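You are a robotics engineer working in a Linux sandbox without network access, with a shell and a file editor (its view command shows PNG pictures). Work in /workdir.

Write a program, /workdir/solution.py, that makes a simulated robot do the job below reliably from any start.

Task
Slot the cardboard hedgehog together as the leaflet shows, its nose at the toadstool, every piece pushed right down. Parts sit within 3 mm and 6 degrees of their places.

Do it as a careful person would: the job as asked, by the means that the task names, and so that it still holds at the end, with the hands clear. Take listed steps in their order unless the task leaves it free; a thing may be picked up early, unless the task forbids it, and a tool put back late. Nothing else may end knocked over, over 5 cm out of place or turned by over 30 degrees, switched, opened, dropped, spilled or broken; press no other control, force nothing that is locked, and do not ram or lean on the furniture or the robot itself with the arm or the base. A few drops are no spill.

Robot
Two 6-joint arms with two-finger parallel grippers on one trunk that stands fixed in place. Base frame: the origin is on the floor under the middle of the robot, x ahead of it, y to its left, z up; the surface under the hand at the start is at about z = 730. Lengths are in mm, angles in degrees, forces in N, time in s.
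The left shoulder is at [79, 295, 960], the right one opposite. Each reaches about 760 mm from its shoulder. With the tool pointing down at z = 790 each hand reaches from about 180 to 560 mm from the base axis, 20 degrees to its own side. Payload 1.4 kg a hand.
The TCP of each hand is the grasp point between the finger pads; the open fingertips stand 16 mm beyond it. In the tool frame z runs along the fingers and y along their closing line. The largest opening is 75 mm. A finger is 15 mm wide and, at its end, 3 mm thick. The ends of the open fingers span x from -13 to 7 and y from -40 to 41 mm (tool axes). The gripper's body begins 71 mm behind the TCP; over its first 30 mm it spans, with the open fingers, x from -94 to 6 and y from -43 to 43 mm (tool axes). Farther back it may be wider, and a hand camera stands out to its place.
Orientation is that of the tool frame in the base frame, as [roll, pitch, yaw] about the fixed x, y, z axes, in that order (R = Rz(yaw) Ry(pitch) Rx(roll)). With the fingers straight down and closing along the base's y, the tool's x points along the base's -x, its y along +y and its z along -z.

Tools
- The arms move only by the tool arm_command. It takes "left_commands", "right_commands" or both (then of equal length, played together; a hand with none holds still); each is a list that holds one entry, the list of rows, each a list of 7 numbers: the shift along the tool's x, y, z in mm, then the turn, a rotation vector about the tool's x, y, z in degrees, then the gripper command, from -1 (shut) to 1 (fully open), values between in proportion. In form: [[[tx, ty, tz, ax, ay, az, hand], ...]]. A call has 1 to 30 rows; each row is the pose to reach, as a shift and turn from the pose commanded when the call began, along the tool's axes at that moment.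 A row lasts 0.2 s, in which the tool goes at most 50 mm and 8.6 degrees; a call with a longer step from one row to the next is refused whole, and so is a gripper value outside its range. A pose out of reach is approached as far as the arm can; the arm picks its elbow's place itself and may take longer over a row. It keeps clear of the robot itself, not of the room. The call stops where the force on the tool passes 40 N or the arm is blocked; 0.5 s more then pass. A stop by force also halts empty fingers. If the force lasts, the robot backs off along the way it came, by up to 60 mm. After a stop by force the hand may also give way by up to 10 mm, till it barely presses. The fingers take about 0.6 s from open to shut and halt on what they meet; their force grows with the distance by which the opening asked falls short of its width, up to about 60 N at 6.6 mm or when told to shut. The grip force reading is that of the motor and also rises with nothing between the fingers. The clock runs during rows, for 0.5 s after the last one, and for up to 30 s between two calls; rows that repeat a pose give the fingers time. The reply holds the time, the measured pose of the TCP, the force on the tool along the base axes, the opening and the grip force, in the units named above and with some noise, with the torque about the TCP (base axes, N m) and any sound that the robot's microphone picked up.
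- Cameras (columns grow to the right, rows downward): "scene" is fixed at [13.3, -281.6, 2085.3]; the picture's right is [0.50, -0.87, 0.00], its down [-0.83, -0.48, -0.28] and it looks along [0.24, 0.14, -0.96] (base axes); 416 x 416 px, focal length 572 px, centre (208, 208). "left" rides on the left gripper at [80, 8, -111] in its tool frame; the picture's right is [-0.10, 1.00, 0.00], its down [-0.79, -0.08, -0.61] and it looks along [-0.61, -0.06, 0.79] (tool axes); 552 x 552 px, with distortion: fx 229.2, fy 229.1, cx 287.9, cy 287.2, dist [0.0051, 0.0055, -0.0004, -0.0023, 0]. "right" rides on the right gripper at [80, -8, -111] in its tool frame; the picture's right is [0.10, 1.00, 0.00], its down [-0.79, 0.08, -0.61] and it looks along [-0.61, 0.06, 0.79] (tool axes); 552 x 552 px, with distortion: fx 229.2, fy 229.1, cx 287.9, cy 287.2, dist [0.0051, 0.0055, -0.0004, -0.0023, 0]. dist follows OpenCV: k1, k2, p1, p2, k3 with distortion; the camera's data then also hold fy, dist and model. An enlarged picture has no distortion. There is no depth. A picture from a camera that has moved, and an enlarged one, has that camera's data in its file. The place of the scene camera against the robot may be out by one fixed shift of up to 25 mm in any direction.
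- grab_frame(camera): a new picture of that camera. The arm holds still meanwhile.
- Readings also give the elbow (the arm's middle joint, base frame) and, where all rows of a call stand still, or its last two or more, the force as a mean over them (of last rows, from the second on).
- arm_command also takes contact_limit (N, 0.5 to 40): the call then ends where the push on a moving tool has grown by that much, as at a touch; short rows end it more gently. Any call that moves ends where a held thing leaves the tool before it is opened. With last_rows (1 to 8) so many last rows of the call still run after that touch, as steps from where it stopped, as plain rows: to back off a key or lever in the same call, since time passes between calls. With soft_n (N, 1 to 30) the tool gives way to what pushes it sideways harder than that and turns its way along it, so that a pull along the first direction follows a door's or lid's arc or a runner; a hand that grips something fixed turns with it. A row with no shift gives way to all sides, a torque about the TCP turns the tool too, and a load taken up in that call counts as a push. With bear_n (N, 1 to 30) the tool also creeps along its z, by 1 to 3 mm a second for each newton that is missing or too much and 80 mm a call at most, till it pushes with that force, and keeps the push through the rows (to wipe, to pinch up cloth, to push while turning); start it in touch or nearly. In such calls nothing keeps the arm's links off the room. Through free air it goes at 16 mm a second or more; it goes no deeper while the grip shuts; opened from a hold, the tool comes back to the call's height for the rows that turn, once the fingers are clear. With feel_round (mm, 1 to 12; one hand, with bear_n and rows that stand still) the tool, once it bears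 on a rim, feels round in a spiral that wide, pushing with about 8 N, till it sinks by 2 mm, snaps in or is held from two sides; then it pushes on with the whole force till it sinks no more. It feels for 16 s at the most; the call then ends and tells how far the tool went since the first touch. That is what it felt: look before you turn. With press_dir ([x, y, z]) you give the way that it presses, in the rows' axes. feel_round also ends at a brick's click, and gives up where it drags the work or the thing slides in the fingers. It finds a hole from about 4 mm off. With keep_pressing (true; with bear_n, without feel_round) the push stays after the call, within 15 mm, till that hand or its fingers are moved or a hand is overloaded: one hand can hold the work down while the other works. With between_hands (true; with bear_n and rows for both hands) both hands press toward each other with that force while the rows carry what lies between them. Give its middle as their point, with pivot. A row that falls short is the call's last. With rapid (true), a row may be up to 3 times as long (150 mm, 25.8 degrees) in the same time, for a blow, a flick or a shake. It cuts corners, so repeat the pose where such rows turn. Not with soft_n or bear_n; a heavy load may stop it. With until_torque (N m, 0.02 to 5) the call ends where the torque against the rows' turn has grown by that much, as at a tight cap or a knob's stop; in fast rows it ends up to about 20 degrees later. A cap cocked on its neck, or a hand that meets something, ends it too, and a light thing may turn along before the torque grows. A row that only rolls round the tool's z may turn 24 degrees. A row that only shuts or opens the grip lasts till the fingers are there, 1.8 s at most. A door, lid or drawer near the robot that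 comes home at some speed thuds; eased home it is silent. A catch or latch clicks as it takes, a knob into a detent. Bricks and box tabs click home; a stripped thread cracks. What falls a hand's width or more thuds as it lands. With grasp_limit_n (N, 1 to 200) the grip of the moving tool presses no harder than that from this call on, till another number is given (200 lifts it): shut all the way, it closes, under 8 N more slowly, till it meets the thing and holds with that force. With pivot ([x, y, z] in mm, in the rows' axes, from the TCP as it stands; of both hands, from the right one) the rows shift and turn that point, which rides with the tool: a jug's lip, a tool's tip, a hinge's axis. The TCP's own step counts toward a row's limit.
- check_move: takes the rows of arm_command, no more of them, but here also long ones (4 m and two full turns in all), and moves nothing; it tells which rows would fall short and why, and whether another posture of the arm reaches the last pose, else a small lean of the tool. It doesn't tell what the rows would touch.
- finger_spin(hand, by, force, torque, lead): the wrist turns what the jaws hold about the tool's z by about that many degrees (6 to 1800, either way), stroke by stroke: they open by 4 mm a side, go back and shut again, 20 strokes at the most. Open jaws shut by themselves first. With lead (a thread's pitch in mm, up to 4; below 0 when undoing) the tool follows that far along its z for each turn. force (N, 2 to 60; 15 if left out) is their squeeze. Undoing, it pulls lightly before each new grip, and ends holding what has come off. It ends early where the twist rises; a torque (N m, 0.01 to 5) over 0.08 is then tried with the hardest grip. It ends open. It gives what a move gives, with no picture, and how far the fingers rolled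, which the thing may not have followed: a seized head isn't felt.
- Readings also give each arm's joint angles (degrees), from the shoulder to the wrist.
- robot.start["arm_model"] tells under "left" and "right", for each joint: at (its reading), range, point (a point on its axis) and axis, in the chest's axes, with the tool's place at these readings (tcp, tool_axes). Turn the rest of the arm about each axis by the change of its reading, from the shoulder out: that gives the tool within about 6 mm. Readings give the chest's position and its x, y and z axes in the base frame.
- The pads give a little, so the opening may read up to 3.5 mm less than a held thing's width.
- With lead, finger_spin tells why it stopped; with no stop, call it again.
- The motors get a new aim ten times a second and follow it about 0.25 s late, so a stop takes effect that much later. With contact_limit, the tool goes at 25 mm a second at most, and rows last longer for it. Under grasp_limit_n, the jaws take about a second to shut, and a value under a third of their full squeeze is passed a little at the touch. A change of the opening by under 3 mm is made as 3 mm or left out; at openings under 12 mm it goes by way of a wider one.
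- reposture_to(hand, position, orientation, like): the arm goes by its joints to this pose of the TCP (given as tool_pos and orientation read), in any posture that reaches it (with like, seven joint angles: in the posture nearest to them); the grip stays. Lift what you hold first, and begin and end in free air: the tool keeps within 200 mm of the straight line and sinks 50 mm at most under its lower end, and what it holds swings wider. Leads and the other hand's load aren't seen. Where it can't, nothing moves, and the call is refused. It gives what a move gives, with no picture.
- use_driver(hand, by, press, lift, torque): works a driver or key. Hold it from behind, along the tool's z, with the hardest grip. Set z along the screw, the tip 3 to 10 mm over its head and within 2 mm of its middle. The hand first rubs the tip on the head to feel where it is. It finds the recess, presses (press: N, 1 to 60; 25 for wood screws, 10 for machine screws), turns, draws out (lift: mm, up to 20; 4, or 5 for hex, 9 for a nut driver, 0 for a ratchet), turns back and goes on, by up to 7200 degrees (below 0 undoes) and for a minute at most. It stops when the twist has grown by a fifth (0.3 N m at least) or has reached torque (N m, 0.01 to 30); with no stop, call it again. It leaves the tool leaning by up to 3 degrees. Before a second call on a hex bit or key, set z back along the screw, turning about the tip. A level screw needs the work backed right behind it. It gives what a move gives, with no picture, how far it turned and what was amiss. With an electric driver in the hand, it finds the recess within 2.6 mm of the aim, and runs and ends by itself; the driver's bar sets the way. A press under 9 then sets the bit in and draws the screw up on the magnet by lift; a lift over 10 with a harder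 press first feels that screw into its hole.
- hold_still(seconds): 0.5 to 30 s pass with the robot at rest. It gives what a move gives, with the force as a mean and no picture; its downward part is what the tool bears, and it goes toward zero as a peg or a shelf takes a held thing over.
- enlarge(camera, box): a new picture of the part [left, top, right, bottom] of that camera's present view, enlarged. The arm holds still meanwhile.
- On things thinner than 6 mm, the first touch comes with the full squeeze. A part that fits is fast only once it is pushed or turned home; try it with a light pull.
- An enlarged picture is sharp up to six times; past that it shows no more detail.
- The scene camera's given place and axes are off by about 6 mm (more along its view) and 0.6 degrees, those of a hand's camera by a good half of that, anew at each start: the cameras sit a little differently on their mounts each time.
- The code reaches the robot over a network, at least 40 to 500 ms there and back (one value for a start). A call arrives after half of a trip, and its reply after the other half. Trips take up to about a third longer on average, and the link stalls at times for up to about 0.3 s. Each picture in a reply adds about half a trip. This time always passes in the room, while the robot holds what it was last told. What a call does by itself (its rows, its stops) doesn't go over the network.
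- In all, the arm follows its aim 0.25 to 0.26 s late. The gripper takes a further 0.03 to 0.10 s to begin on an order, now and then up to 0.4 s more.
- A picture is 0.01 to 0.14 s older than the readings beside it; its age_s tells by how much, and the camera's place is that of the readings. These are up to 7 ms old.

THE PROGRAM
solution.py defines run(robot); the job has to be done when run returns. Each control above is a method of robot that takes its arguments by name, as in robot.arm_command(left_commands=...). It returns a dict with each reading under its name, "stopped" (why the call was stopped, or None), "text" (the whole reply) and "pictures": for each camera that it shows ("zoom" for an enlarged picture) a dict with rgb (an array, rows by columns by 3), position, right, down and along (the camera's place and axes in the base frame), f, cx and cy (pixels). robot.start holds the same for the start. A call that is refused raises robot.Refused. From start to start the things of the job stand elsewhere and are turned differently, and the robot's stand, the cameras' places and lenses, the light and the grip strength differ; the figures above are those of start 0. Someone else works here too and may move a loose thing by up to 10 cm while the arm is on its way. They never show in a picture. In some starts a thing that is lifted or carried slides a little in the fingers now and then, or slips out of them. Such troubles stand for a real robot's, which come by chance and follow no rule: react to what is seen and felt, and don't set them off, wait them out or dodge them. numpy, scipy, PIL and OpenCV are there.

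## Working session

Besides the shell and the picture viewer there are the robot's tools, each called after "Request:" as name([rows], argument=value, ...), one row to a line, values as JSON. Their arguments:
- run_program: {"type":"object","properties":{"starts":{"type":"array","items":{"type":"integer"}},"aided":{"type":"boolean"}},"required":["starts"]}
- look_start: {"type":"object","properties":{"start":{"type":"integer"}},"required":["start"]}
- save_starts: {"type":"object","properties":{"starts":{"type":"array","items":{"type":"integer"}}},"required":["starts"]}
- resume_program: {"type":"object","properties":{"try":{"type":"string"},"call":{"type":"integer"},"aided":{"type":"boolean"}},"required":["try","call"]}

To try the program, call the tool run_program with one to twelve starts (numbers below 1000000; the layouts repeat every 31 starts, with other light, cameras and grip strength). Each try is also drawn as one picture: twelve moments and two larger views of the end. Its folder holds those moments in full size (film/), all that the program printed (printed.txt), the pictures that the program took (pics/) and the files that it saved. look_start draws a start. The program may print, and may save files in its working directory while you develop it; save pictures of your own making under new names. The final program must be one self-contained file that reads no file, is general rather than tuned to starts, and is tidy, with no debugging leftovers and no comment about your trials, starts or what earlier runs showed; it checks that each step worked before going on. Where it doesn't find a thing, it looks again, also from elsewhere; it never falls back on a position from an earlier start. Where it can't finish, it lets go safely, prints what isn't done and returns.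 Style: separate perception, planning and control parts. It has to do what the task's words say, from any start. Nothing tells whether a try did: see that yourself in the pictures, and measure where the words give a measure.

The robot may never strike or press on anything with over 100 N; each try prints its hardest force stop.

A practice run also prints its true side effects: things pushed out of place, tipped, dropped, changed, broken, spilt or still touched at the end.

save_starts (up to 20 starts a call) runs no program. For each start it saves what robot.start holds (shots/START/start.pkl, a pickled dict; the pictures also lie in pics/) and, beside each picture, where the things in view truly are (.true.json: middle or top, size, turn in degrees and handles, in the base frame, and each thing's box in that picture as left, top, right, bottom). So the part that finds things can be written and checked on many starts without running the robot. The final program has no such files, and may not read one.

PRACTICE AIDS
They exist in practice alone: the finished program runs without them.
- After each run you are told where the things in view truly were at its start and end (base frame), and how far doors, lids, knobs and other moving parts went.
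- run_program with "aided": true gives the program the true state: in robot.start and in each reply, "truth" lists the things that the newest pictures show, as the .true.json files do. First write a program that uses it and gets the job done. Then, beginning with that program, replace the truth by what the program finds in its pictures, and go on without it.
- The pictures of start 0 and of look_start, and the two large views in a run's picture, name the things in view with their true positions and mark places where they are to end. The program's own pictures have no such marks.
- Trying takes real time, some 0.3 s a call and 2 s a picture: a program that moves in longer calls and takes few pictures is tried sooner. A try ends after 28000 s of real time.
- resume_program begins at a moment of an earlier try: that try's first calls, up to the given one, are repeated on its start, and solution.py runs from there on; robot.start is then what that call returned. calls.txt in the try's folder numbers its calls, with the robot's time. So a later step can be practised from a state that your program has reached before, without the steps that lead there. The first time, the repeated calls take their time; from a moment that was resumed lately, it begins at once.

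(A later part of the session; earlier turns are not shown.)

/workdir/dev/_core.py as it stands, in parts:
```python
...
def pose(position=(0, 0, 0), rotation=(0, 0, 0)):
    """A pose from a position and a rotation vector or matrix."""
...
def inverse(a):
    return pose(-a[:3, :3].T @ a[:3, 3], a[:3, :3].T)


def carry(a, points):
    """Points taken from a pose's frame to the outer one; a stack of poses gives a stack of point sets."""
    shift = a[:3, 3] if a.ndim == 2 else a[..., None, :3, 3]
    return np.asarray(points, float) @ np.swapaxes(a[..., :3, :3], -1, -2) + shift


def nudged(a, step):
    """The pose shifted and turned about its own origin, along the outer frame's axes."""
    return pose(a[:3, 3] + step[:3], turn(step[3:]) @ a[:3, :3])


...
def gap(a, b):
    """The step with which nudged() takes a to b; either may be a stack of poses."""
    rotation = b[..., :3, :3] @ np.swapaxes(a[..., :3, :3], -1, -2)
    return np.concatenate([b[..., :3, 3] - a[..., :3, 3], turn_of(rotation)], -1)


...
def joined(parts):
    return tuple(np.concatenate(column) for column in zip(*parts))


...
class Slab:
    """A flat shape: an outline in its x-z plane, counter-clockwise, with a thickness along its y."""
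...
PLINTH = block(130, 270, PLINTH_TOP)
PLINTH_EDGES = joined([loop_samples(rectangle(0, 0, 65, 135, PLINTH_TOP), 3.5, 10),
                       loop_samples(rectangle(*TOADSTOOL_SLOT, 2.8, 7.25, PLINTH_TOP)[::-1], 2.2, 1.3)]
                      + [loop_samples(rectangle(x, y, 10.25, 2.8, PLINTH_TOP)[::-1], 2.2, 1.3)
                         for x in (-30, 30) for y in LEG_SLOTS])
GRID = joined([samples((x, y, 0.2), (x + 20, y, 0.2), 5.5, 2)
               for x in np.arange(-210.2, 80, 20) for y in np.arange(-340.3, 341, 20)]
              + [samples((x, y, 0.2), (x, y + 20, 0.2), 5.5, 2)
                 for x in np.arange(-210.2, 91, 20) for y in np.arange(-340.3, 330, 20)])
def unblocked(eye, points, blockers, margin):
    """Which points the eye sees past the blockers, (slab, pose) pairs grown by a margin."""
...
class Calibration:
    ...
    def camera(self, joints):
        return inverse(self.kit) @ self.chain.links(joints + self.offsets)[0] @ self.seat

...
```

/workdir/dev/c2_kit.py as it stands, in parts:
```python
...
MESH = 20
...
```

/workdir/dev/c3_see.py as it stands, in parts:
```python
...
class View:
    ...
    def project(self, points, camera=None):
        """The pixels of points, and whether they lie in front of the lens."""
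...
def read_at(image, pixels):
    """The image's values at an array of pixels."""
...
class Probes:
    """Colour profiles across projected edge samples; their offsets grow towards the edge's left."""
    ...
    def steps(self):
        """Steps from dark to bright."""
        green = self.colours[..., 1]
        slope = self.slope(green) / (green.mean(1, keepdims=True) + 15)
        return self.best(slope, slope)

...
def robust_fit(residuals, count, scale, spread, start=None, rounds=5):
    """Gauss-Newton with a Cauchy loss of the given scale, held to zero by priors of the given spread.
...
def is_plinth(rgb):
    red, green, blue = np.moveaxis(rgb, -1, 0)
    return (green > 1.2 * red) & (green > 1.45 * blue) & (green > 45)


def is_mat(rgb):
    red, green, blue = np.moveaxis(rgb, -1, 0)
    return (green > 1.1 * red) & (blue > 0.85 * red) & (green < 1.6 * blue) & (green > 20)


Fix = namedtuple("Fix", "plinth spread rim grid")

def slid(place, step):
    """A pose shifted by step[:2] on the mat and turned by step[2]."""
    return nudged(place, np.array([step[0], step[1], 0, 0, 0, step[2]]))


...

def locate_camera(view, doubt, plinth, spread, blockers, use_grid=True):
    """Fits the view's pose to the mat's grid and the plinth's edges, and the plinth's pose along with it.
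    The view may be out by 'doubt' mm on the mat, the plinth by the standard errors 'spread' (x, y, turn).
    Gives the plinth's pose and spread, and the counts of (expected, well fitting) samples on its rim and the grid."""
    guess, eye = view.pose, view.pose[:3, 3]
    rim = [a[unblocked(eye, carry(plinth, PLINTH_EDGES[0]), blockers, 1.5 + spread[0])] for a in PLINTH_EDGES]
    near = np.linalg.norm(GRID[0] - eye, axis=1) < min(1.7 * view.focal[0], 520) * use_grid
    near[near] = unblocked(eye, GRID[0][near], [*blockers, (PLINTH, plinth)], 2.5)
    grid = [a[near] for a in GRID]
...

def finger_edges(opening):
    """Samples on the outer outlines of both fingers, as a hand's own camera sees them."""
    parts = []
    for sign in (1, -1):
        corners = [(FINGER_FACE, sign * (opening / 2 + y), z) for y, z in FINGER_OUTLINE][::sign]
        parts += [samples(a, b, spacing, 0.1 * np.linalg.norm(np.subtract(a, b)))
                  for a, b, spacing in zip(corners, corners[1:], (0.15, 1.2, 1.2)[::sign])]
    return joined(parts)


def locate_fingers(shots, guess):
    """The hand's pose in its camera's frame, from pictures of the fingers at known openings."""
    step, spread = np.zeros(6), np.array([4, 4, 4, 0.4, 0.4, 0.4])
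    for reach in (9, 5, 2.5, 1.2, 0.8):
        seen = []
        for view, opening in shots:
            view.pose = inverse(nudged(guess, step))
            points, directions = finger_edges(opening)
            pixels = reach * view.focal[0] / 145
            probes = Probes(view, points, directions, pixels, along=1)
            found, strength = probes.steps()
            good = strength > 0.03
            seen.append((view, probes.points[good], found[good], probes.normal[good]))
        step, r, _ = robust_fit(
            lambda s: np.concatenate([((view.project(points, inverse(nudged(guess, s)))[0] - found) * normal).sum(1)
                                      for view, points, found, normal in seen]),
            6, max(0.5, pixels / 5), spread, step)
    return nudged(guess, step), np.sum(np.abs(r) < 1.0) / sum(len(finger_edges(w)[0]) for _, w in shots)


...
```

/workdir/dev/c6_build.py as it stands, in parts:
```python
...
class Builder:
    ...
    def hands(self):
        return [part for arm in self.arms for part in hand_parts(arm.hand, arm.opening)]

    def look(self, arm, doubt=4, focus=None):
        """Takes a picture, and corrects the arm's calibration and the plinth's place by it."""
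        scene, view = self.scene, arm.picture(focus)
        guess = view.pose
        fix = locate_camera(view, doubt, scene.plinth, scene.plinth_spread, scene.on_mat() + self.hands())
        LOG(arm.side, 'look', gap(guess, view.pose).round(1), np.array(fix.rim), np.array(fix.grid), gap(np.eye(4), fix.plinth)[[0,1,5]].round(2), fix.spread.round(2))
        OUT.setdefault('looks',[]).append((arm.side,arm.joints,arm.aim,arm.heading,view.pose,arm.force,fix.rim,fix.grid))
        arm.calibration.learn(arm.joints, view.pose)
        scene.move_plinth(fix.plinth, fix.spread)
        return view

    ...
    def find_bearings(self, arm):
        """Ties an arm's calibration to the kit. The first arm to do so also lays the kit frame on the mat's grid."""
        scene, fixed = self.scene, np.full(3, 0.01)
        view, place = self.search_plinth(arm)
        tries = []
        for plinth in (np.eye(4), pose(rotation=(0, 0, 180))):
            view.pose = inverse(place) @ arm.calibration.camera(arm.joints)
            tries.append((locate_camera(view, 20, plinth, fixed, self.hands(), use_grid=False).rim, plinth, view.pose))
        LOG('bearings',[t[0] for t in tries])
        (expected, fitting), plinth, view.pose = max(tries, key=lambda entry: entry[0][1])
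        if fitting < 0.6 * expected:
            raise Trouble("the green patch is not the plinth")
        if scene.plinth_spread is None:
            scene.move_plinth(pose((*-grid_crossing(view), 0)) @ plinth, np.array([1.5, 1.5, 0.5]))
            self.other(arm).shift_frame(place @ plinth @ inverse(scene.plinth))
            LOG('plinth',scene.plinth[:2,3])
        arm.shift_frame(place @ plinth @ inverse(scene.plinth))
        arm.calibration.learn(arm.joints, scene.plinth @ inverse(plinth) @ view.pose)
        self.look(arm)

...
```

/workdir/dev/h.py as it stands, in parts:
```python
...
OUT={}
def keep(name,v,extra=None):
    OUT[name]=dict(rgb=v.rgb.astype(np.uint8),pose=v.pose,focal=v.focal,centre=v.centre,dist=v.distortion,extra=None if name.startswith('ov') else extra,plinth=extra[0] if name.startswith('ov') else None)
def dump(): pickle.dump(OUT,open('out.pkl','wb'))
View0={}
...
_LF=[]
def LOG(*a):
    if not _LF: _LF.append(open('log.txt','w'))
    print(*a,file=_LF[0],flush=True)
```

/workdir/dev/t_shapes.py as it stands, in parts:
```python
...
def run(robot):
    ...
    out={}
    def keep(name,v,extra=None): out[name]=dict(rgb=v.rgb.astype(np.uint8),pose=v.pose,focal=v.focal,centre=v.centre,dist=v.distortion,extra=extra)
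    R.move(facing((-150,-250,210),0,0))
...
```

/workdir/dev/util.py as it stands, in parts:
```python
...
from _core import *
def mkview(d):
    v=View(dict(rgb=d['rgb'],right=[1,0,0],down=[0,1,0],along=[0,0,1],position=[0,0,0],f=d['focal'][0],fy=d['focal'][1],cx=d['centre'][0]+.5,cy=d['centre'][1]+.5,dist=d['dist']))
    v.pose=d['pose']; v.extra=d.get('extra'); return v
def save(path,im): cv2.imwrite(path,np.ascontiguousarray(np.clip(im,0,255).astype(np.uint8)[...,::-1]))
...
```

```bash
cd /workdir && cat runs/025_start2/log.txt | cut -c1-170; echo; echo ======; cat runs/025_start30/log.txt | cut -c1-170
```

```text
search left -130 40 True [  90.2 -108.8    0.     0.     0.     3.5]
bearings [(288, np.int64(288)), (288, np.int64(204))]
plinth [10.   0.5]
left look [-0.3 -1.1  0.3  0.1 -0.   0.1] [288 288] [694 571] [10.06  0.21 -0.02] [0.05 0.06 0.03]
left look [ 4.1  3.3 -1.5 -0.5  0.5  0.4] [118 118] [504 413] [10.06  0.2  -0.  ] [0.05 0.05 0.03]
fingers [ 1.98 -0.37  0.01  0.38 -0.35  0.22] 0.7848837209302325
left look [ 0.5 -4.  -1.   0.7 -0.1 -0.2] [277 276] [518 398] [ 9.95  0.21 -0.01] [0.06 0.05 0.03]
left look [-1.3  0.4  0.2 -0.  -0.1 -0.3] [199 199] [94 81] [10.03  0.03 -0.05] [0.08 0.08 0.03]
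left look [-1.   0.4  2.2 -0.4 -0.3  0.4] [274 272] [649 529] [10.14  0.15 -0.01] [0.04 0.05 0.02]
left look [-1.9 -1.4 -0.9 -0.1 -0.3 -0. ] [221 220] [659 535] [10.15  0.32  0.01] [0.05 0.06 0.03]
search right -130 -40 True [-10.2   6.7   0.    0.    0.   -5.5]
bearings [(286, np.int64(283)), (286, np.int64(202))]
right look [-0.2  0.  -0.2 -0.  -0.1 -0. ] [286 282] [266 240] [10.21  0.28  0.  ] [0.03 0.05 0.02]
right look [-0.  -0.  -0.7  0.4  0.1 -0.1] [242 242] [771 688] [10.14  0.27  0.01] [0.03 0.04 0.02]
fingers [-0.16  2.49 -2.26 -0.33 -0.26 -0.16] 0.9534883720930233
right look [-0.6  4.4 -0.4  0.3 -0.2 -0. ] [178 178] [421 320] [10.05  0.26 -0.  ] [0.07 0.06 0.04]
right look [-0.3 -1.6  0.1  0.1  0.1  0. ] [275 275] [835 738] [10.15  0.32 -0.  ] [0.04 0.05 0.02]
right look [-0.4 -1.1  0.3 -0.1  0.  -0.1] [260 260] [792 671] [10.2   0.29 -0.01] [0.04 0.05 0.02]
right look [-0.3 -0.1  0.5  0.1  0.   0.1] [186 186] [608 532] [10.23  0.18 -0.  ] [0.06 0.06 0.03]
CK 0 call 36
===== leg arch left 21.6 [ 4.  0. 37.] [ 0.57  0.   -0.82]
post right [ -30. -101.  223.] [ 0.18  0.66 -0.73] [  3.  27.  76.  63.  50. -64.]
left look [ 3.4  1.2  1.5 -0.1  0.3 -0.1] [14 14] [187 158] [10.25  0.18 -0.01] [0.09 0.1  0.05]
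measure leg arch [-0.6 -0.  -0.2  0.  -0.4 -0. ] [0.17 0.02 0.21 0.06 0.26 0.03] [0.73]
left look [ 0.1 -0.2  0.   0.  -0.1 -0. ] [4 3] [209 169] [10.29  0.18 -0.02] [0.12 0.13 0.06]
left look [-0.  -0.3 -0.4  0.  -0.   0. ] [3 3] [213 170] [10.33  0.18 -0.03] [0.14 0.15 0.07]
took [-0.1  0.1 -0.3 -0.1 -0.1 -0. ] 4.1
right look [ 0.3  2.   2.5 -0.7 -0.5 -0.1] [238 216] [389 362] [10.14  0.35  0.  ] [0.03 0.04 0.02]
left look [ 0.9  1.1 -1.5  0.4  0.  -0.1] [234 232] [125  92] [10.09  0.19  0.02] [0.03 0.04 0.02]
  at [ 0.3  1.5 24.   0.5  0.3 -0.2] [-2.1, 1.8, -0.3]
measure leg arch [ 0.5 -0.4  0.5 -0.2  0.6  0. ] [0.02 0.02 0.03 0.05 0.05 0.04] [0.81 0.8 ]
  glided [ 0.  -1.5 15. ] [-1.5 -1.8 14.  -7.7  0.  -0. ] [0.9, -1.1, -0.9]
  glided [ 0.  -1.5 15. ] [-0.3 -2.  14.9 -8.2 -0.1 -0.1] [-0.7, -0.4, -1.3]
left look [ 0.6  0.2  0.9  0.1  0.4 -0.1] [242 241] [113  88] [10.19  0.11  0.02] [0.03 0.04 0.02]
  at [-0.5 -1.7 14.7 -8.1  0.4 -0.1] [-0.7, -0.4, -1.3]
  glided [ 0.  -1.5 11.5] [ 0.5 -1.9 12.3 -8.1 -0.  -0.2] [0.9, -0.6, 1.0]
  steered [-1.2  1.6  7.9 -8.5  0.2 -0.1] [-0.7, -0.9, 1.4]
  steered [-1.2  0.5 -0.4  0.2  0.3 -0.2] [-0.5, 0.4, 3.0]
  steered [-1.5  0.7 -0.6  0.   0.  -0.1] [-0.5, 1.4, 1.8]
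left look [ 1.1  0.4  0.6 -0.2 -0.2  0.1] [210 179] [124 100] [9.99 0.64 0.02] [0.03 0.06 0.02]
  at [ 0.2  0.5  0.5 -0.1 -0.2 -0. ] [-0.5, 1.4, 1.8]
  steered [ 0.8  0.3  1.5 -0.1 -0.1  0.1] [-0.7, 0.8, 0.3]
right look [ 0.3 -0.1  0.1 -0.  -0.  -0. ] [210 210] [395 363] [ 9.94  1.02 -0.01] [0.03 0.04 0.02]
measure leg arch [ 0.3 -0.  -0.1 -0.   0.  -0. ] [0.02 0.03 0.03 0.08 0.05 0.07] [0.73]
===== leg arch right 22.3 [ 4.  0. 37.] [ 0.57  0.   -0.82]
post left [-66.  65. 224.] [ 0.34 -0.59 -0.73] [ 37.  24.  83.  30.  75. -13.]
right look [-0.4  0.6 -0.1  0.5 -0.1  0.2] [30 30] [270 245] [9.97 0.96 0.  ] [0.08 0.08 0.04]
measure leg arch [-1.1 -0.1  0.1  0.1 -0.2  0.1] [0.19 0.02 0.23 0.06 0.26 0.03] [0.59]
right look [-0.4 -0.4  0.  -0.  -0.1 -0.1] [20 19] [254 218] [10.03  0.89  0.02] [0.1  0.1  0.05]
right look [ 0.1  0.1 -0.   0.   0.1 -0.1] [16 15] [257 213] [10.13  0.82  0.05] [0.12 0.12 0.06]
took [ 0.9 -0.5 -0.  -0.2 -0.2  0.1] 4.3
left look [-2.1  2.4 -1.7  0.3 -0.4  0.1] [178 155] [311 274] [ 9.94  0.87 -0.01] [0.03 0.07 0.02]
right look [ 0.2 -1.1 -0.4 -0.2 -0.1  0.3] [154 151] [142 132] [ 9.95  1.   -0.03] [0.03 0.04 0.02]
  at [ 1.1  0.4 28.  -0.  -0.2  0.4] [0.7, 0.6, 1.2]
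measure leg arch [ 1.   0.2 -0.   0.2  0.4  0.1] [0.02 0.02 0.02 0.04 0.05 0.03] [0.98 0.8 ]
  glided [ 0.   1.5 15. ] [-1.1  1.2 13.7  7.7  0.2  0. ] [0.5, 0.2, -0.3]
  glided [ 0.   1.5 15. ] [-1.1  1.6 13.7  8.1  0.3  0.1] [-1.6, -0.2, 0.3]
  glided [ 0.   1.5 15. ] [ 1.   1.6 15.8  8.1 -0.1 -0.2] [4.1, 1.5, -1.1]
right look [ 0.1  0.8  0.3 -0.2  0.3 -0.1] [149 146] [151 137] [10.04  1.01 -0.02] [0.03 0.04 0.02]
  at [ 0.6  1.9 15.3  8.   0.2 -0.3] [4.1, 1.5, -1.1]
  glided [ 0.   1.5 11.5] [-0.1  1.7 12.2  7.9 -0.1  0.1] [0.3, 0.0, 0.9]
  steered [-1.2 -1.1  7.7  8.3  0.3  0. ] [-0.5, 1.4, 1.9]
  steered [-0.7  0.3 -0.4  0.2  0.2  0. ] [0.6, -0.3, 2.5]
  steered [-1.1  0.3 -0.6  0.1  0.2  0.1] [1.1, 0.1, 3.3]
right look [ 0.7 -0.8  0.2  0.1 -0.2 -0. ] [112  97] [163 144] [9.89 1.01 0.01] [0.04 0.05 0.03]
  at [-0.1 -0.3  0.1  0.2 -0.   0.1] [1.1, 0.1, 3.3]
  steered [ 0.4 -0.5  0.5  0.2  0.1 -0. ] [-2.1, -0.5, -0.2]
left look [ 0.   0.2  0.1  0.  -0.   0. ] [122 122] [326 292] [ 9.89  0.47 -0.02] [0.03 0.13 0.02]
measure leg arch [-0.3  0.   0.   0.   0.   0.1] [0.02 0.03 0.04 0.08 0.05 0.05] [0.95]

======
search left -130 40 True [-22.  51.   0.   0.   0.  -2.]
bearings [(288, np.int64(286)), (288, np.int64(204))]
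plinth [10.  0.]
left look [-0.1  0.5 -0.1 -0.  -0.  -0. ] [288 283] [329 266] [10.13  0.25  0.  ] [0.03 0.05 0.02]
left look [ 1.1  3.9  2.   0.2 -0.1 -0. ] [244 243] [776 620] [10.02  0.21 -0.01] [0.03 0.04 0.02]
fingers [-1.14  0.8  11.74  0.1   0.18 -0.03] 0.9825581395348837
left look [ 2.3  1.8  0.7  0.3 -0.2  0.2] [156 156] [501 279] [9.83 0.24 0.01] [0.08 0.07 0.04]
left look [-0.6 -0.3  1.1 -0.2 -0.  -0.1] [264 264] [873 624] [ 9.91  0.15 -0.03] [0.05 0.05 0.03]
left look [ 0.1 -0.7  0.4 -0.1  0.   0. ] [268 265] [947 694] [ 9.95  0.32 -0.02] [0.05 0.06 0.03]
left look [ 0.2  0.  -0.3 -0.1 -0.1 -0.1] [250 248] [733 512] [ 9.95  0.55 -0.02] [0.06 0.07 0.03]
search right -130 -40 True [ -4.3 -16.8   0.    0.    0.    1.7]
bearings [(245, np.int64(240)), (245, np.int64(161))]
right look [-0.1 -0.3 -0.7 -0.1  0.1  0. ] [249 245] [86 68] [10.21  0.48  0.  ] [0.04 0.08 0.02]
right look [-1.  -1.5 -0.2  0.5 -0.2  0.2] [242 242] [862 717] [10.19  0.29  0.01] [0.03 0.04 0.02]
fingers [-3.09 -2.08 -0.79 -0.25 -0.    0.16] 0.9825581395348837
right look [-0.1  2.6 -0.8  0.2 -0.1 -0.1] [184 184] [575 361] [10.06  0.25  0.  ] [0.07 0.06 0.04]
right look [ 0.2 -0.8  0.6 -0.   0.1  0. ] [273 273] [861 724] [10.13  0.27  0.01] [0.04 0.05 0.02]
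right look [ 0.2 -0.7 -0.2 -0.1 -0.3  0.1] [266 266] [1025  836] [10.18  0.24 -0.01] [0.04 0.05 0.02]
right look [ 0.2 -0.1  0.4 -0.1 -0.  -0.1] [213 213] [835 647] [10.18  0.14 -0.01] [0.05 0.06 0.03]
CK 0 call 36
===== leg arch left 22.7 [ 2.  0. 43.] [ 0.17  0.   -0.98]
post right [-67. -87. 222.] [ 0.34  0.59 -0.73] [ 36.   0. 113.  30.  73. -16.]
left look [-1.  -0.5 -0.3 -0.1  0.1  0.1] [76 76] [361 311] [10.23  0.31 -0.03] [0.07 0.07 0.04]
measure leg arch [-0.  -0.  -0.1  0.   0.1 -0. ] [0.11 0.02 0.19 0.06 0.26 0.04] [0.74]
left look [ 0.3  0.4  0.1 -0.1  0.1 -0.1] [37 37] [316 272] [10.27  0.4  -0.04] [0.09 0.08 0.05]
left look [-0.3 -0.1 -0.1  0.  -0.   0. ] [31 31] [313 256] [10.24  0.43 -0.03] [0.1  0.08 0.05]
took [-0.4  0.2 -1.4  0.2  0.2  0.1] 3.8
right look [-6.2  0.3  3.2 -0.6  0.   0. ] [252 222] [316 265] [10.17  0.38  0.01] [0.03 0.04 0.02]
left look [-0.5  0.1 -0.2  0.2  0.1 -0.2] [255 246] [440 354] [10.12  0.23  0.  ] [0.02 0.04 0.01]
  at [ 1.4  1.2 27.7  0.1 -0.1 -0.1] [0.0, -0.2, 0.8]
measure leg arch [ 0.2 -0.1  0.4 -0.  -0.2  0.1] [0.02 0.02 0.03 0.04 0.05 0.04] [0.86 0.8 ]
  glided [ 0.  -1.5 15. ] [-0.9 -0.1 13.9 -7.9 -0.1 -0.1] [1.4, -0.5, -1.0]
  glided [ 0.  -1.5 15. ] [ 0.4 -1.8 15.8 -8.  -0.  -0.1] [-1.3, -0.1, -0.5]
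left look [ 0.2  1.3 -0.1  0.1 -0.1  0.2] [251 230] [414 318] [10.11  0.12 -0.  ] [0.02 0.04 0.01]
  at [ 1.1  0.2 15.9 -7.9 -0.2  0. ] [-1.3, -0.1, -0.5]
  glided [ 0.  -1.5 15. ] [ 0.8 -1.4 15.8 -8.1  0.   0.3] [-0.9, 0.9, 0.4]
  glided [ 0.  -1.5 15. ] [ 0.8 -0.8 15.1 -7.8 -0.1  0. ] [-0.4, 0.3, -0.6]
  glided [ 0.  -1.5 15. ] [-0.3 -2.4 15.2 -8.4  0.2  0. ] [0.2, 0.8, 0.1]
left look [-0.1 -0.4 -0.2  0.1 -0.  -0.2] [250 240] [417 327] [10.11  0.06 -0.01] [0.02 0.04 0.01]
  at [-0.4 -2.9 15.  -8.3  0.2 -0.1] [0.2, 0.8, 0.1]
  glided [ 0.  -1.5 15. ] [ 0.1 -2.5 14.  -8.2 -0.1 -0.2] [1.5, -0.7, -0.6]
  glided [ 0.  -1.5 15. ] [ 0.1 -1.6 15.  -8.   0.   0.2] [0.2, -0.4, -1.0]
left look [-0.2 -0.   0.1 -0.   0.1  0.1] [250 240] [415 330] [10.1   0.09 -0.02] [0.02 0.04 0.01]
  at [-0.4 -1.5 14.8 -8.   0.1  0.3] [0.2, -0.4, -1.0]
  glided [ 0.  -1.5 11.5] [ 0.2 -1.2 12.8 -8.  -0.1 -0.2] [-0.6, 0.2, 0.4]
  steered [-0.3  1.2  7.4 -8.1  0.   0. ] [0.6, -1.1, 1.2]
  steered [-0.8  0.9 -0.   0.1  0.1  0.1] [0.1, -0.9, 2.7]
  steered [-0.8  1.2 -0.3  0.   0.1  0.1] [2.1, -1.2, 4.3]
left look [ 0.4 -0.5  0.3 -0.1 -0.1  0. ] [219 216] [325 272] [10.11  0.17 -0.01] [0.02 0.04 0.02]
  at [-0.1  0.3  0.2 -0.1 -0.   0.1] [2.1, -1.2, 4.3]
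  steered [ 0.3  0.5  0.6 -0.1 -0.1  0.1] [-0.6, 0.0, -0.7]
right look [-0.1  0.3 -0.2 -0.   0.   0.1] [205 200] [323 267] [10.16  0.45  0.01] [0.03 0.04 0.02]
measure leg arch [-0.  -0.   0.1 -0.  -0.   0.1] [0.03 0.03 0.04 0.07 0.06 0.05] [0.9]
===== leg arch right 22.5 [ 2.  0. 43.] [ 0.17  0.   -0.98]
post left [-66.  64. 224.] [ 0.34 -0.59 -0.73] [ 23.  -7. 120.  31.  65. -31.]
right look [ 1.  -1.6 -0.2  0.2 -0.1 -0.1] [60 60] [444 386] [10.19  0.33  0.01] [0.07 0.06 0.04]
measure leg arch [ 0.1 -0.  -0.   0.   0.1  0.1] [0.1  0.02 0.19 0.06 0.25 0.03] [0.7]
right look [-0.3  0.8 -0.5 -0.  -0.1  0.1] [34 34] [373 326] [10.18  0.27 -0.  ] [0.08 0.07 0.05]
right look [-0.1 -0.5  0.7 -0.1  0.1 -0.1] [32 32] [371 321] [10.2   0.26 -0.  ] [0.09 0.08 0.05]
took [ 1.2  0.2 -0.2 -0.  -0.   0.4] 3.8
left look [  3.  -13.6  -3.9   0.6  -0.4   0.3] [184  95] [279 236] [10.08  0.26 -0.04] [0.03 1.01 0.02]
right look [-0.8 -0.1 -0.7  0.1  0.2  0.2] [195 194] [432 362] [10.19  0.41  0.  ] [0.02 0.04 0.01]
  at [-0.1  2.7 27.8  0.5 -0.   0.1] [0.7, -0.2, 1.1]
measure leg arch [-2.8  0.   0.4  0.2  2.   0.2] [0.1  0.04 0.11 0.08 0.23 0.06] [0.05 0.75]
  glided [ 0.   1.5 15. ] [-0.7 -0.4 13.5  7.9  0.2  0.1] [0.7, 0.4, 0.9]
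  glided [ 0.   1.5 15. ] [ 3.1  2.4 17.6  8.  -0.5  0. ] [1.8, 0.9, -0.5]
  glided [ 0.   1.5 15. ] [ 0.1  2.8 15.7  8.3  0.1  0.2] [-2.8, -1.8, -0.1]
right look [ 1.  -0.7  0.6 -0.2 -0.  -0.2] [185 177] [353 284] [10.22  0.37  0.  ] [0.02 0.04 0.01]
  at [ 1.3  1.3 16.2  8.2  0.1 -0.1] [-2.8, -1.8, -0.1]
  glided [ 0.   1.5 15. ] [ 1.4  1.4 16.   7.9 -0.2 -0.2] [4.9, 2.1, -0.6]
  glided [ 0.   1.5 15. ] [-2.1  0.3 12.3  8.   0.4  0.2] [1.1, 1.8, 0.1]
  glided [ 0.   1.5 15. ] [-1.3 -0.  13.   7.9  0.3 -0.3] [0.0, -0.2, 0.0]
right look [-0.8  0.6 -0.  -0.   0.   0.2] [169 163] [358 294] [10.23  0.35  0.  ] [0.02 0.04 0.01]
  at [-2.2  0.8 13.   7.9  0.3 -0.1] [0.0, -0.2, 0.0]
  glided [ 0.   1.5 15. ] [ 0.3  2.1 16.2  7.9  0.  -0.1] [-0.4, -0.5, -0.6]
right look [-0.1 -0.2  0.1  0.1  0.1  0. ] [193 183] [356 289] [10.23  0.36  0.01] [0.02 0.03 0.01]
  at [ 0.   2.3 16.2  8.   0.1 -0.1] [-0.4, -0.5, -0.6]
  glided [ 0.   1.5 11.5] [ 0.2  1.5 12.7  8.  -0.2 -0. ] [0.6, 0.2, 2.4]
  steered [ 0.2 -1.9 12.   8.2 -0.2  0. ] [0.4, 1.4, 3.2]
  steered [-0.5 -0.4 11.8  0.3 -0.   0.2] [0.4, -0.2, 7.0]
RETRY
left look [ 0.2  0.3  0.3 -0.   0.  -0. ] [112  93] [291 244] [10.1   0.36 -0.05] [0.03 3.16 0.02]
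right look [ 0.4 -0.2 -0.5  0.  -0.1 -0.2] [158 154] [387 327] [10.22  0.43 -0.  ] [0.02 0.04 0.02]
  at [-0.9 -0.6 21.8  0.6  0.1  0.1] [1.1, -0.4, 0.3]
measure leg arch [-0.7 -0.1  0.4 -0.1 -2.4  0. ] [0.08 0.06 0.13 0.07 0.21 0.08] [0.08 0.76]
  glided [ 0.   1.5 15. ] [-0.6  0.3 15.3  7.7  0.1  0. ] [0.4, 0.3, 0.3]
  glided [ 0.   1.5 15. ] [ 1.   2.  15.5  8.1 -0.2  0.1] [-0.1, -0.5, -0.5]
  glided [ 0.   1.5 15. ] [-0.6  0.7 14.8  7.9  0.   0. ] [-5.3, -2.7, 0.4]
right look [ 0.1 -0.2  0.5 -0.1 -0.   0.1] [174 174] [368 298] [10.24  0.39  0.01] [0.02 0.04 0.01]
  at [-0.5  0.4 15.2  7.8  0.   0.1] [-5.3, -2.7, 0.4]
  glided [ 0.   1.5 11.5] [ 0.8  1.3 12.4  7.9  0.  -0.1] [-2.5, -0.5, 0.0]
  steered [ 1.3 -4.  12.   7.8 -0.4  0. ] [-0.9, 0.0, 2.4]
  steered [ 0.3 -2.8 11.7 -0.4 -0.3  0.1] [-0.2, -1.0, 6.3]
RETRY
left look [-0.   0.  -0.1 -0.  -0.   0. ] [112  93] [291 254] [10.1   0.39 -0.04] [0.03 3.16 0.02]
right look [ 0.   0.2 -0.5  0.1 -0.  -0. ] [158 157] [398 337] [10.23  0.4  -0.  ] [0.03 0.04 0.02]
  at [-0.  -2.2 22.4 -0.4 -0.3  0.2] [-2.3, -1.2, -1.4]
measure leg arch [-0.7  0.3  2.5  0.5 -0.3 -0.1] [0.09 0.05 0.18 0.08 0.16 0.08] [0.04 0.71]
  glided [ 0.   1.5 15. ] [-0.8  2.4 16.   8.1  0.2  0.1] [5.6, 3.2, -0.5]
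  glided [ 0.   1.5 15. ] [-0.2  1.4 15.1  8.  -0.   0. ] [2.1, 1.7, 1.0]
right look [ 0.1 -0.3  0.  -0.1 -0.  -0. ] [177 173] [353 290] [10.25  0.35  0.01] [0.02 0.04 0.01]
  at [-0.   0.8 15.1  7.9 -0.   0. ] [2.1, 1.7, 1.0]
  glided [ 0.   1.5 11.5] [-0.2  1.  14.6  7.9 -0.   0.1] [1.0, 0.8, 2.1]
  steered [ 2.  -3.  13.9  8.  -0.5  0.4] [-1.6, 0.7, 2.5]
  steered [ 1.7 -1.6 13.7 -0.2 -0.4  0.1] [-2.1, -0.9, 7.4]
RETRY
left look [ 0.1  0.1  0.1 -0.   0.  -0. ] [112  93] [291 249] [10.18  0.35 -0.04] [0.03 3.16 0.02]
right look [-0.9  0.7 -0.3  0.1  0.   0.1] [161 160] [384 312] [10.3   0.37  0.01] [0.02 0.04 0.02]
  at [ 2.4  0.2 23.2 -0.  -0.4  0.2] [-0.8, 0.1, -0.9]
measure leg arch [ 0.5 -0.7 -2.8 -0.8 -1.5 -0. ] [0.08 0.06 0.12 0.08 0.17 0.08] [0.07 0.73]
  glided [ 0.   1.5 15. ] [ 0.1  1.6 13.8  7.9 -0.1  0. ] [1.7, -0.2, -1.1]
right look [ 0.8 -0.5  0.1 -0.2  0.  -0.1] [188 188] [366 301] [10.33  0.33  0.01] [0.02 0.04 0.01]
  at [ 0.8  0.5 13.8  7.7 -0.  -0.1] [1.7, -0.2, -1.1]
  glided [ 0.   1.5 11.5] [ 0.8  1.1 12.7  7.9 -0.1 -0. ] [0.9, 1.5, 0.8]
  steered [ 2.2 -7.9 11.8  7.1 -0.5  0.1] [-0.5, 1.3, 3.6]
  steered [ 1.7 -5.  11.6 -0.7 -0.9 -0.2] [1.3, 0.8, 5.2]
RETRY
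```

View /workdir/runs/025_start30/film.png

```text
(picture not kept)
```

```bash
cd /workdir && python3 - <<'EOF'
p='/workdir/dev/c3_see.py'
s=open(p).read()
a=s.index('def locate_camera('); b=s.index('def finger_edges(')
new='''def agreement(directions, fitting):
    """The share of edge samples that fit, in the direction where it is worse. A few samples count for little."""
    along_x = np.abs(directions[:, 0]) > 0.5
    return min((fitting[part].sum() + 6) / (part.sum() + 6) for part in (along_x, ~along_x))


def fit_camera(view, guess, doubt, plinth, spread, blockers, use_grid=True):
    """Fits a view's pose to the mat's grid and the plinth's edges, and the plinth's pose along with it.
    The guess may be out by 'doubt' mm on the mat, the plinth by the standard errors 'spread' (x, y, turn)."""
    view.pose, eye = guess, guess[:3, 3]
    rim = [a[unblocked(eye, carry(plinth, PLINTH_EDGES[0]), blockers, 2.0 + min(spread[0], 1))] for a in PLINTH_EDGES]
    near = np.linalg.norm(GRID[0] - eye, axis=1) < min(1.7 * view.focal[0], 520) * use_grid
    near[near] = unblocked(eye, GRID[0][near], [*blockers, (PLINTH, plinth)], 2.5)
    grid = [a[near] for a in GRID]
    to_pixels = view.focal[0] / max(eye[2], 150)
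    reaches = [r for r in (30, 18, 10, 6, 3.5) if r < 1.6 * doubt + 3 * spread[0]] + [2.2, 1.3]
    priors = np.r_[np.array([1, 1, 1, 0.25, 0.25, 0.25]) * max(doubt, 2) / 3, spread]
    step = np.zeros(9)
    for reach in reaches:
        place = slid(plinth, step[6:])
        edges = Probes(view, carry(place, rim[0]), rim[1] @ place[:3, :3].T, max(reach * to_pixels, 2))
        found, strength = edges.steps()
        on_rim = (strength > 0.035) & is_plinth(read_at(view.smooth, found + 3 * edges.normal))
        rim_points, seen = rim[0][edges.index][on_rim], [(found[on_rim], edges.normal[on_rim])]
        wanted = slice(None) if min(reach, doubt) < 7 else slice(0)
        lines = Probes(view, grid[0][wanted], grid[1][wanted], max(min(reach, doubt, 6) * to_pixels, 2))
        found, strength = lines.lines()
        on_mat = is_mat(read_at(view.smooth, found + 2 * lines.normal)) & is_mat(read_at(view.smooth, found - 2 * lines.normal))
        on_grid = (strength > 0.008) & on_mat
        found, normal = joined(seen + [(found[on_grid], lines.normal[on_grid])])

        def residuals(s):
            points = np.r_[carry(slid(plinth, s[6:]), rim_points), lines.points[on_grid]]
            return ((view.project(points, nudged(guess, s[:6]))[0] - found) * normal).sum(1)

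        step, r, covariance = robust_fit(residuals, 9, max(0.3, reach * to_pixels / 7), priors, step)
        view.pose = nudged(guess, step[:6])
    on_rim[on_rim], on_grid[on_grid] = np.split(np.abs(r) < 0.7, [len(rim_points)])
    return Fix(view.pose, slid(plinth, step[6:]), np.sqrt(np.diag(covariance)[6:]), on_rim.sum(), on_grid.sum(),
               agreement(rim[1][edges.index], on_rim), agreement(grid[1][lines.index][on_mat], on_grid[on_mat]))


def is_sound(fix):
    return fix.rim_agreement > 0.6 and fix.grid_agreement > 0.35 and fix.rim_count + fix.grid_count > 80


def locate_camera(view, doubt, plinth, spread, blockers):
    """Finds a view's pose and the plinth's. The grid repeats, so a poor fit is tried again one mesh aside."""
    guess = view.pose
    fixes = [fit_camera(view, guess, doubt, plinth, spread, blockers)]
    if not is_sound(fixes[0]):
        fixes += [fit_camera(view, guess, doubt + 8, plinth, spread, blockers),
                  fit_camera(view, guess, doubt, plinth, spread + [3, 3, 1], blockers)]
        fixes += [fit_camera(view, pose((x, y, 0)) @ fixes[0].camera, 3, plinth, spread, blockers)
                  for x, y in ((MESH, 0), (-MESH, 0), (0, MESH), (0, -MESH))]
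        LOG('   again', [(f.rim_count, f.grid_count, round(f.rim_agreement, 2), round(f.grid_agreement, 2)) for f in fixes])
    fix = max(fixes, key=lambda f: (is_sound(f), f.rim_count + f.grid_count / 5 - np.linalg.norm(gap(guess, f.camera)[:3])))
    view.pose = fix.camera
    return fix


'''
s=s[:a]+new+s[b:]
s=s.replace('Fix = namedtuple("Fix", "plinth spread rim grid")','Fix = namedtuple("Fix", "camera plinth spread rim_count grid_count rim_agreement grid_agreement")')
s=s.replace("np.array([4, 4, 4, 0.4, 0.4, 0.4])","np.array([4, 4, 8, 0.4, 0.4, 0.4])")
open(p,'w').write(s)

p='/workdir/dev/c6_build.py'
s=open(p).read()
s=s.replace("""        LOG(arm.side, 'look', gap(guess, view.pose).round(1), np.array(fix.rim), np.array(fix.grid), gap(np.eye(4), fix.plinth)[[0,1,5]].round(2), fix.spread.round(2))
        OUT.setdefault('looks',[]).append((arm.side,arm.joints,arm.aim,arm.heading,view.pose,arm.force,fix.rim,fix.grid))
""","""        LOG(arm.side, 'look', gap(guess, view.pose).round(1), fix.rim_count, fix.grid_count, round(fix.rim_agreement,2), round(fix.grid_agreement,2), gap(np.eye(4), fix.plinth)[[0,1,5]].round(1), '' if is_sound(fix) else 'UNSOUND')
        if not is_sound(fix): keep(f'bad{len(OUT):03d}',view,(guess,doubt,scene.plinth,scene.plinth_spread,scene.on_mat() + self.hands()))
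""")
s=s.replace("""        tries = []
        for plinth in (np.eye(4), pose(rotation=(0, 0, 180))):
            view.pose = inverse(place) @ arm.calibration.camera(arm.joints)
            tries.append((locate_camera(view, 20, plinth, fixed, self.hands(), use_grid=False).rim, plinth, view.pose))
        LOG('bearings',[t[0] for t in tries])
        (expected, fitting), plinth, view.pose = max(tries, key=lambda entry: entry[0][1])
        if fitting < 0.6 * expected:
""","""        guess = inverse(place) @ view.pose
        fix = max((fit_camera(view, guess, 20, pose(rotation=(0, 0, yaw)), fixed, self.hands(), use_grid=False) for yaw in (0, 180)),
                  key=lambda f: f.rim_count)
        LOG('bearings', fix[3:])
        plinth, view.pose = fix.plinth, fix.camera
        if fix.rim_agreement < 0.7:
""")
open(p,'w').write(s)

p='/workdir/dev/h.py'
s=open(p).read()
s=s.replace("def dump(): pickle.dump(OUT,open('out.pkl','wb'))","""def plain(o):
    if isinstance(o,Slab): return ('slab',o.outline,o.half*2)
    if isinstance(o,dict): return {k:plain(v) for k,v in o.items()}
    if isinstance(o,(list,tuple)): return [plain(v) for v in o]
    return o
def dump(): pickle.dump(plain(OUT),open('out.pkl','wb'))""")
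s=s.replace("extra=None if name.startswith('ov') else extra,plinth=extra[0] if name.startswith('ov') else None)","extra=extra)")
s=s.replace("    print(*a,file=_LF[0],flush=True)","    print(*[str(x).replace('np.int64','').replace('np.float64','') for x in a],file=_LF[0],flush=True)")
open(p,'w').write(s)
p='/workdir/dev/util.py'
s=open(p).read()
s=s.replace("v.pose=d['pose']; v.extra=d.get('extra'); return v","v.pose=d['pose']; v.extra=unplain(d.get('extra')); return v")
s=s.replace("def mkview(d):","""def unplain(o):
    if isinstance(o,(tuple,list)):
        if len(o)==3 and isinstance(o[0],str) and o[0]=='slab': return Slab(o[1],o[2])
        return [unplain(v) for v in o]
    return o
def LOG(*a): pass
import _core; _core.LOG=LOG
def mkview(d):""")
open(p,'w').write(s)
EOF
sed -i 's/^LAST=1/LAST=99/' dev/t3.py; dev/mk.sh dev/h.py dev/t3.py
```

```text
(no output)
```

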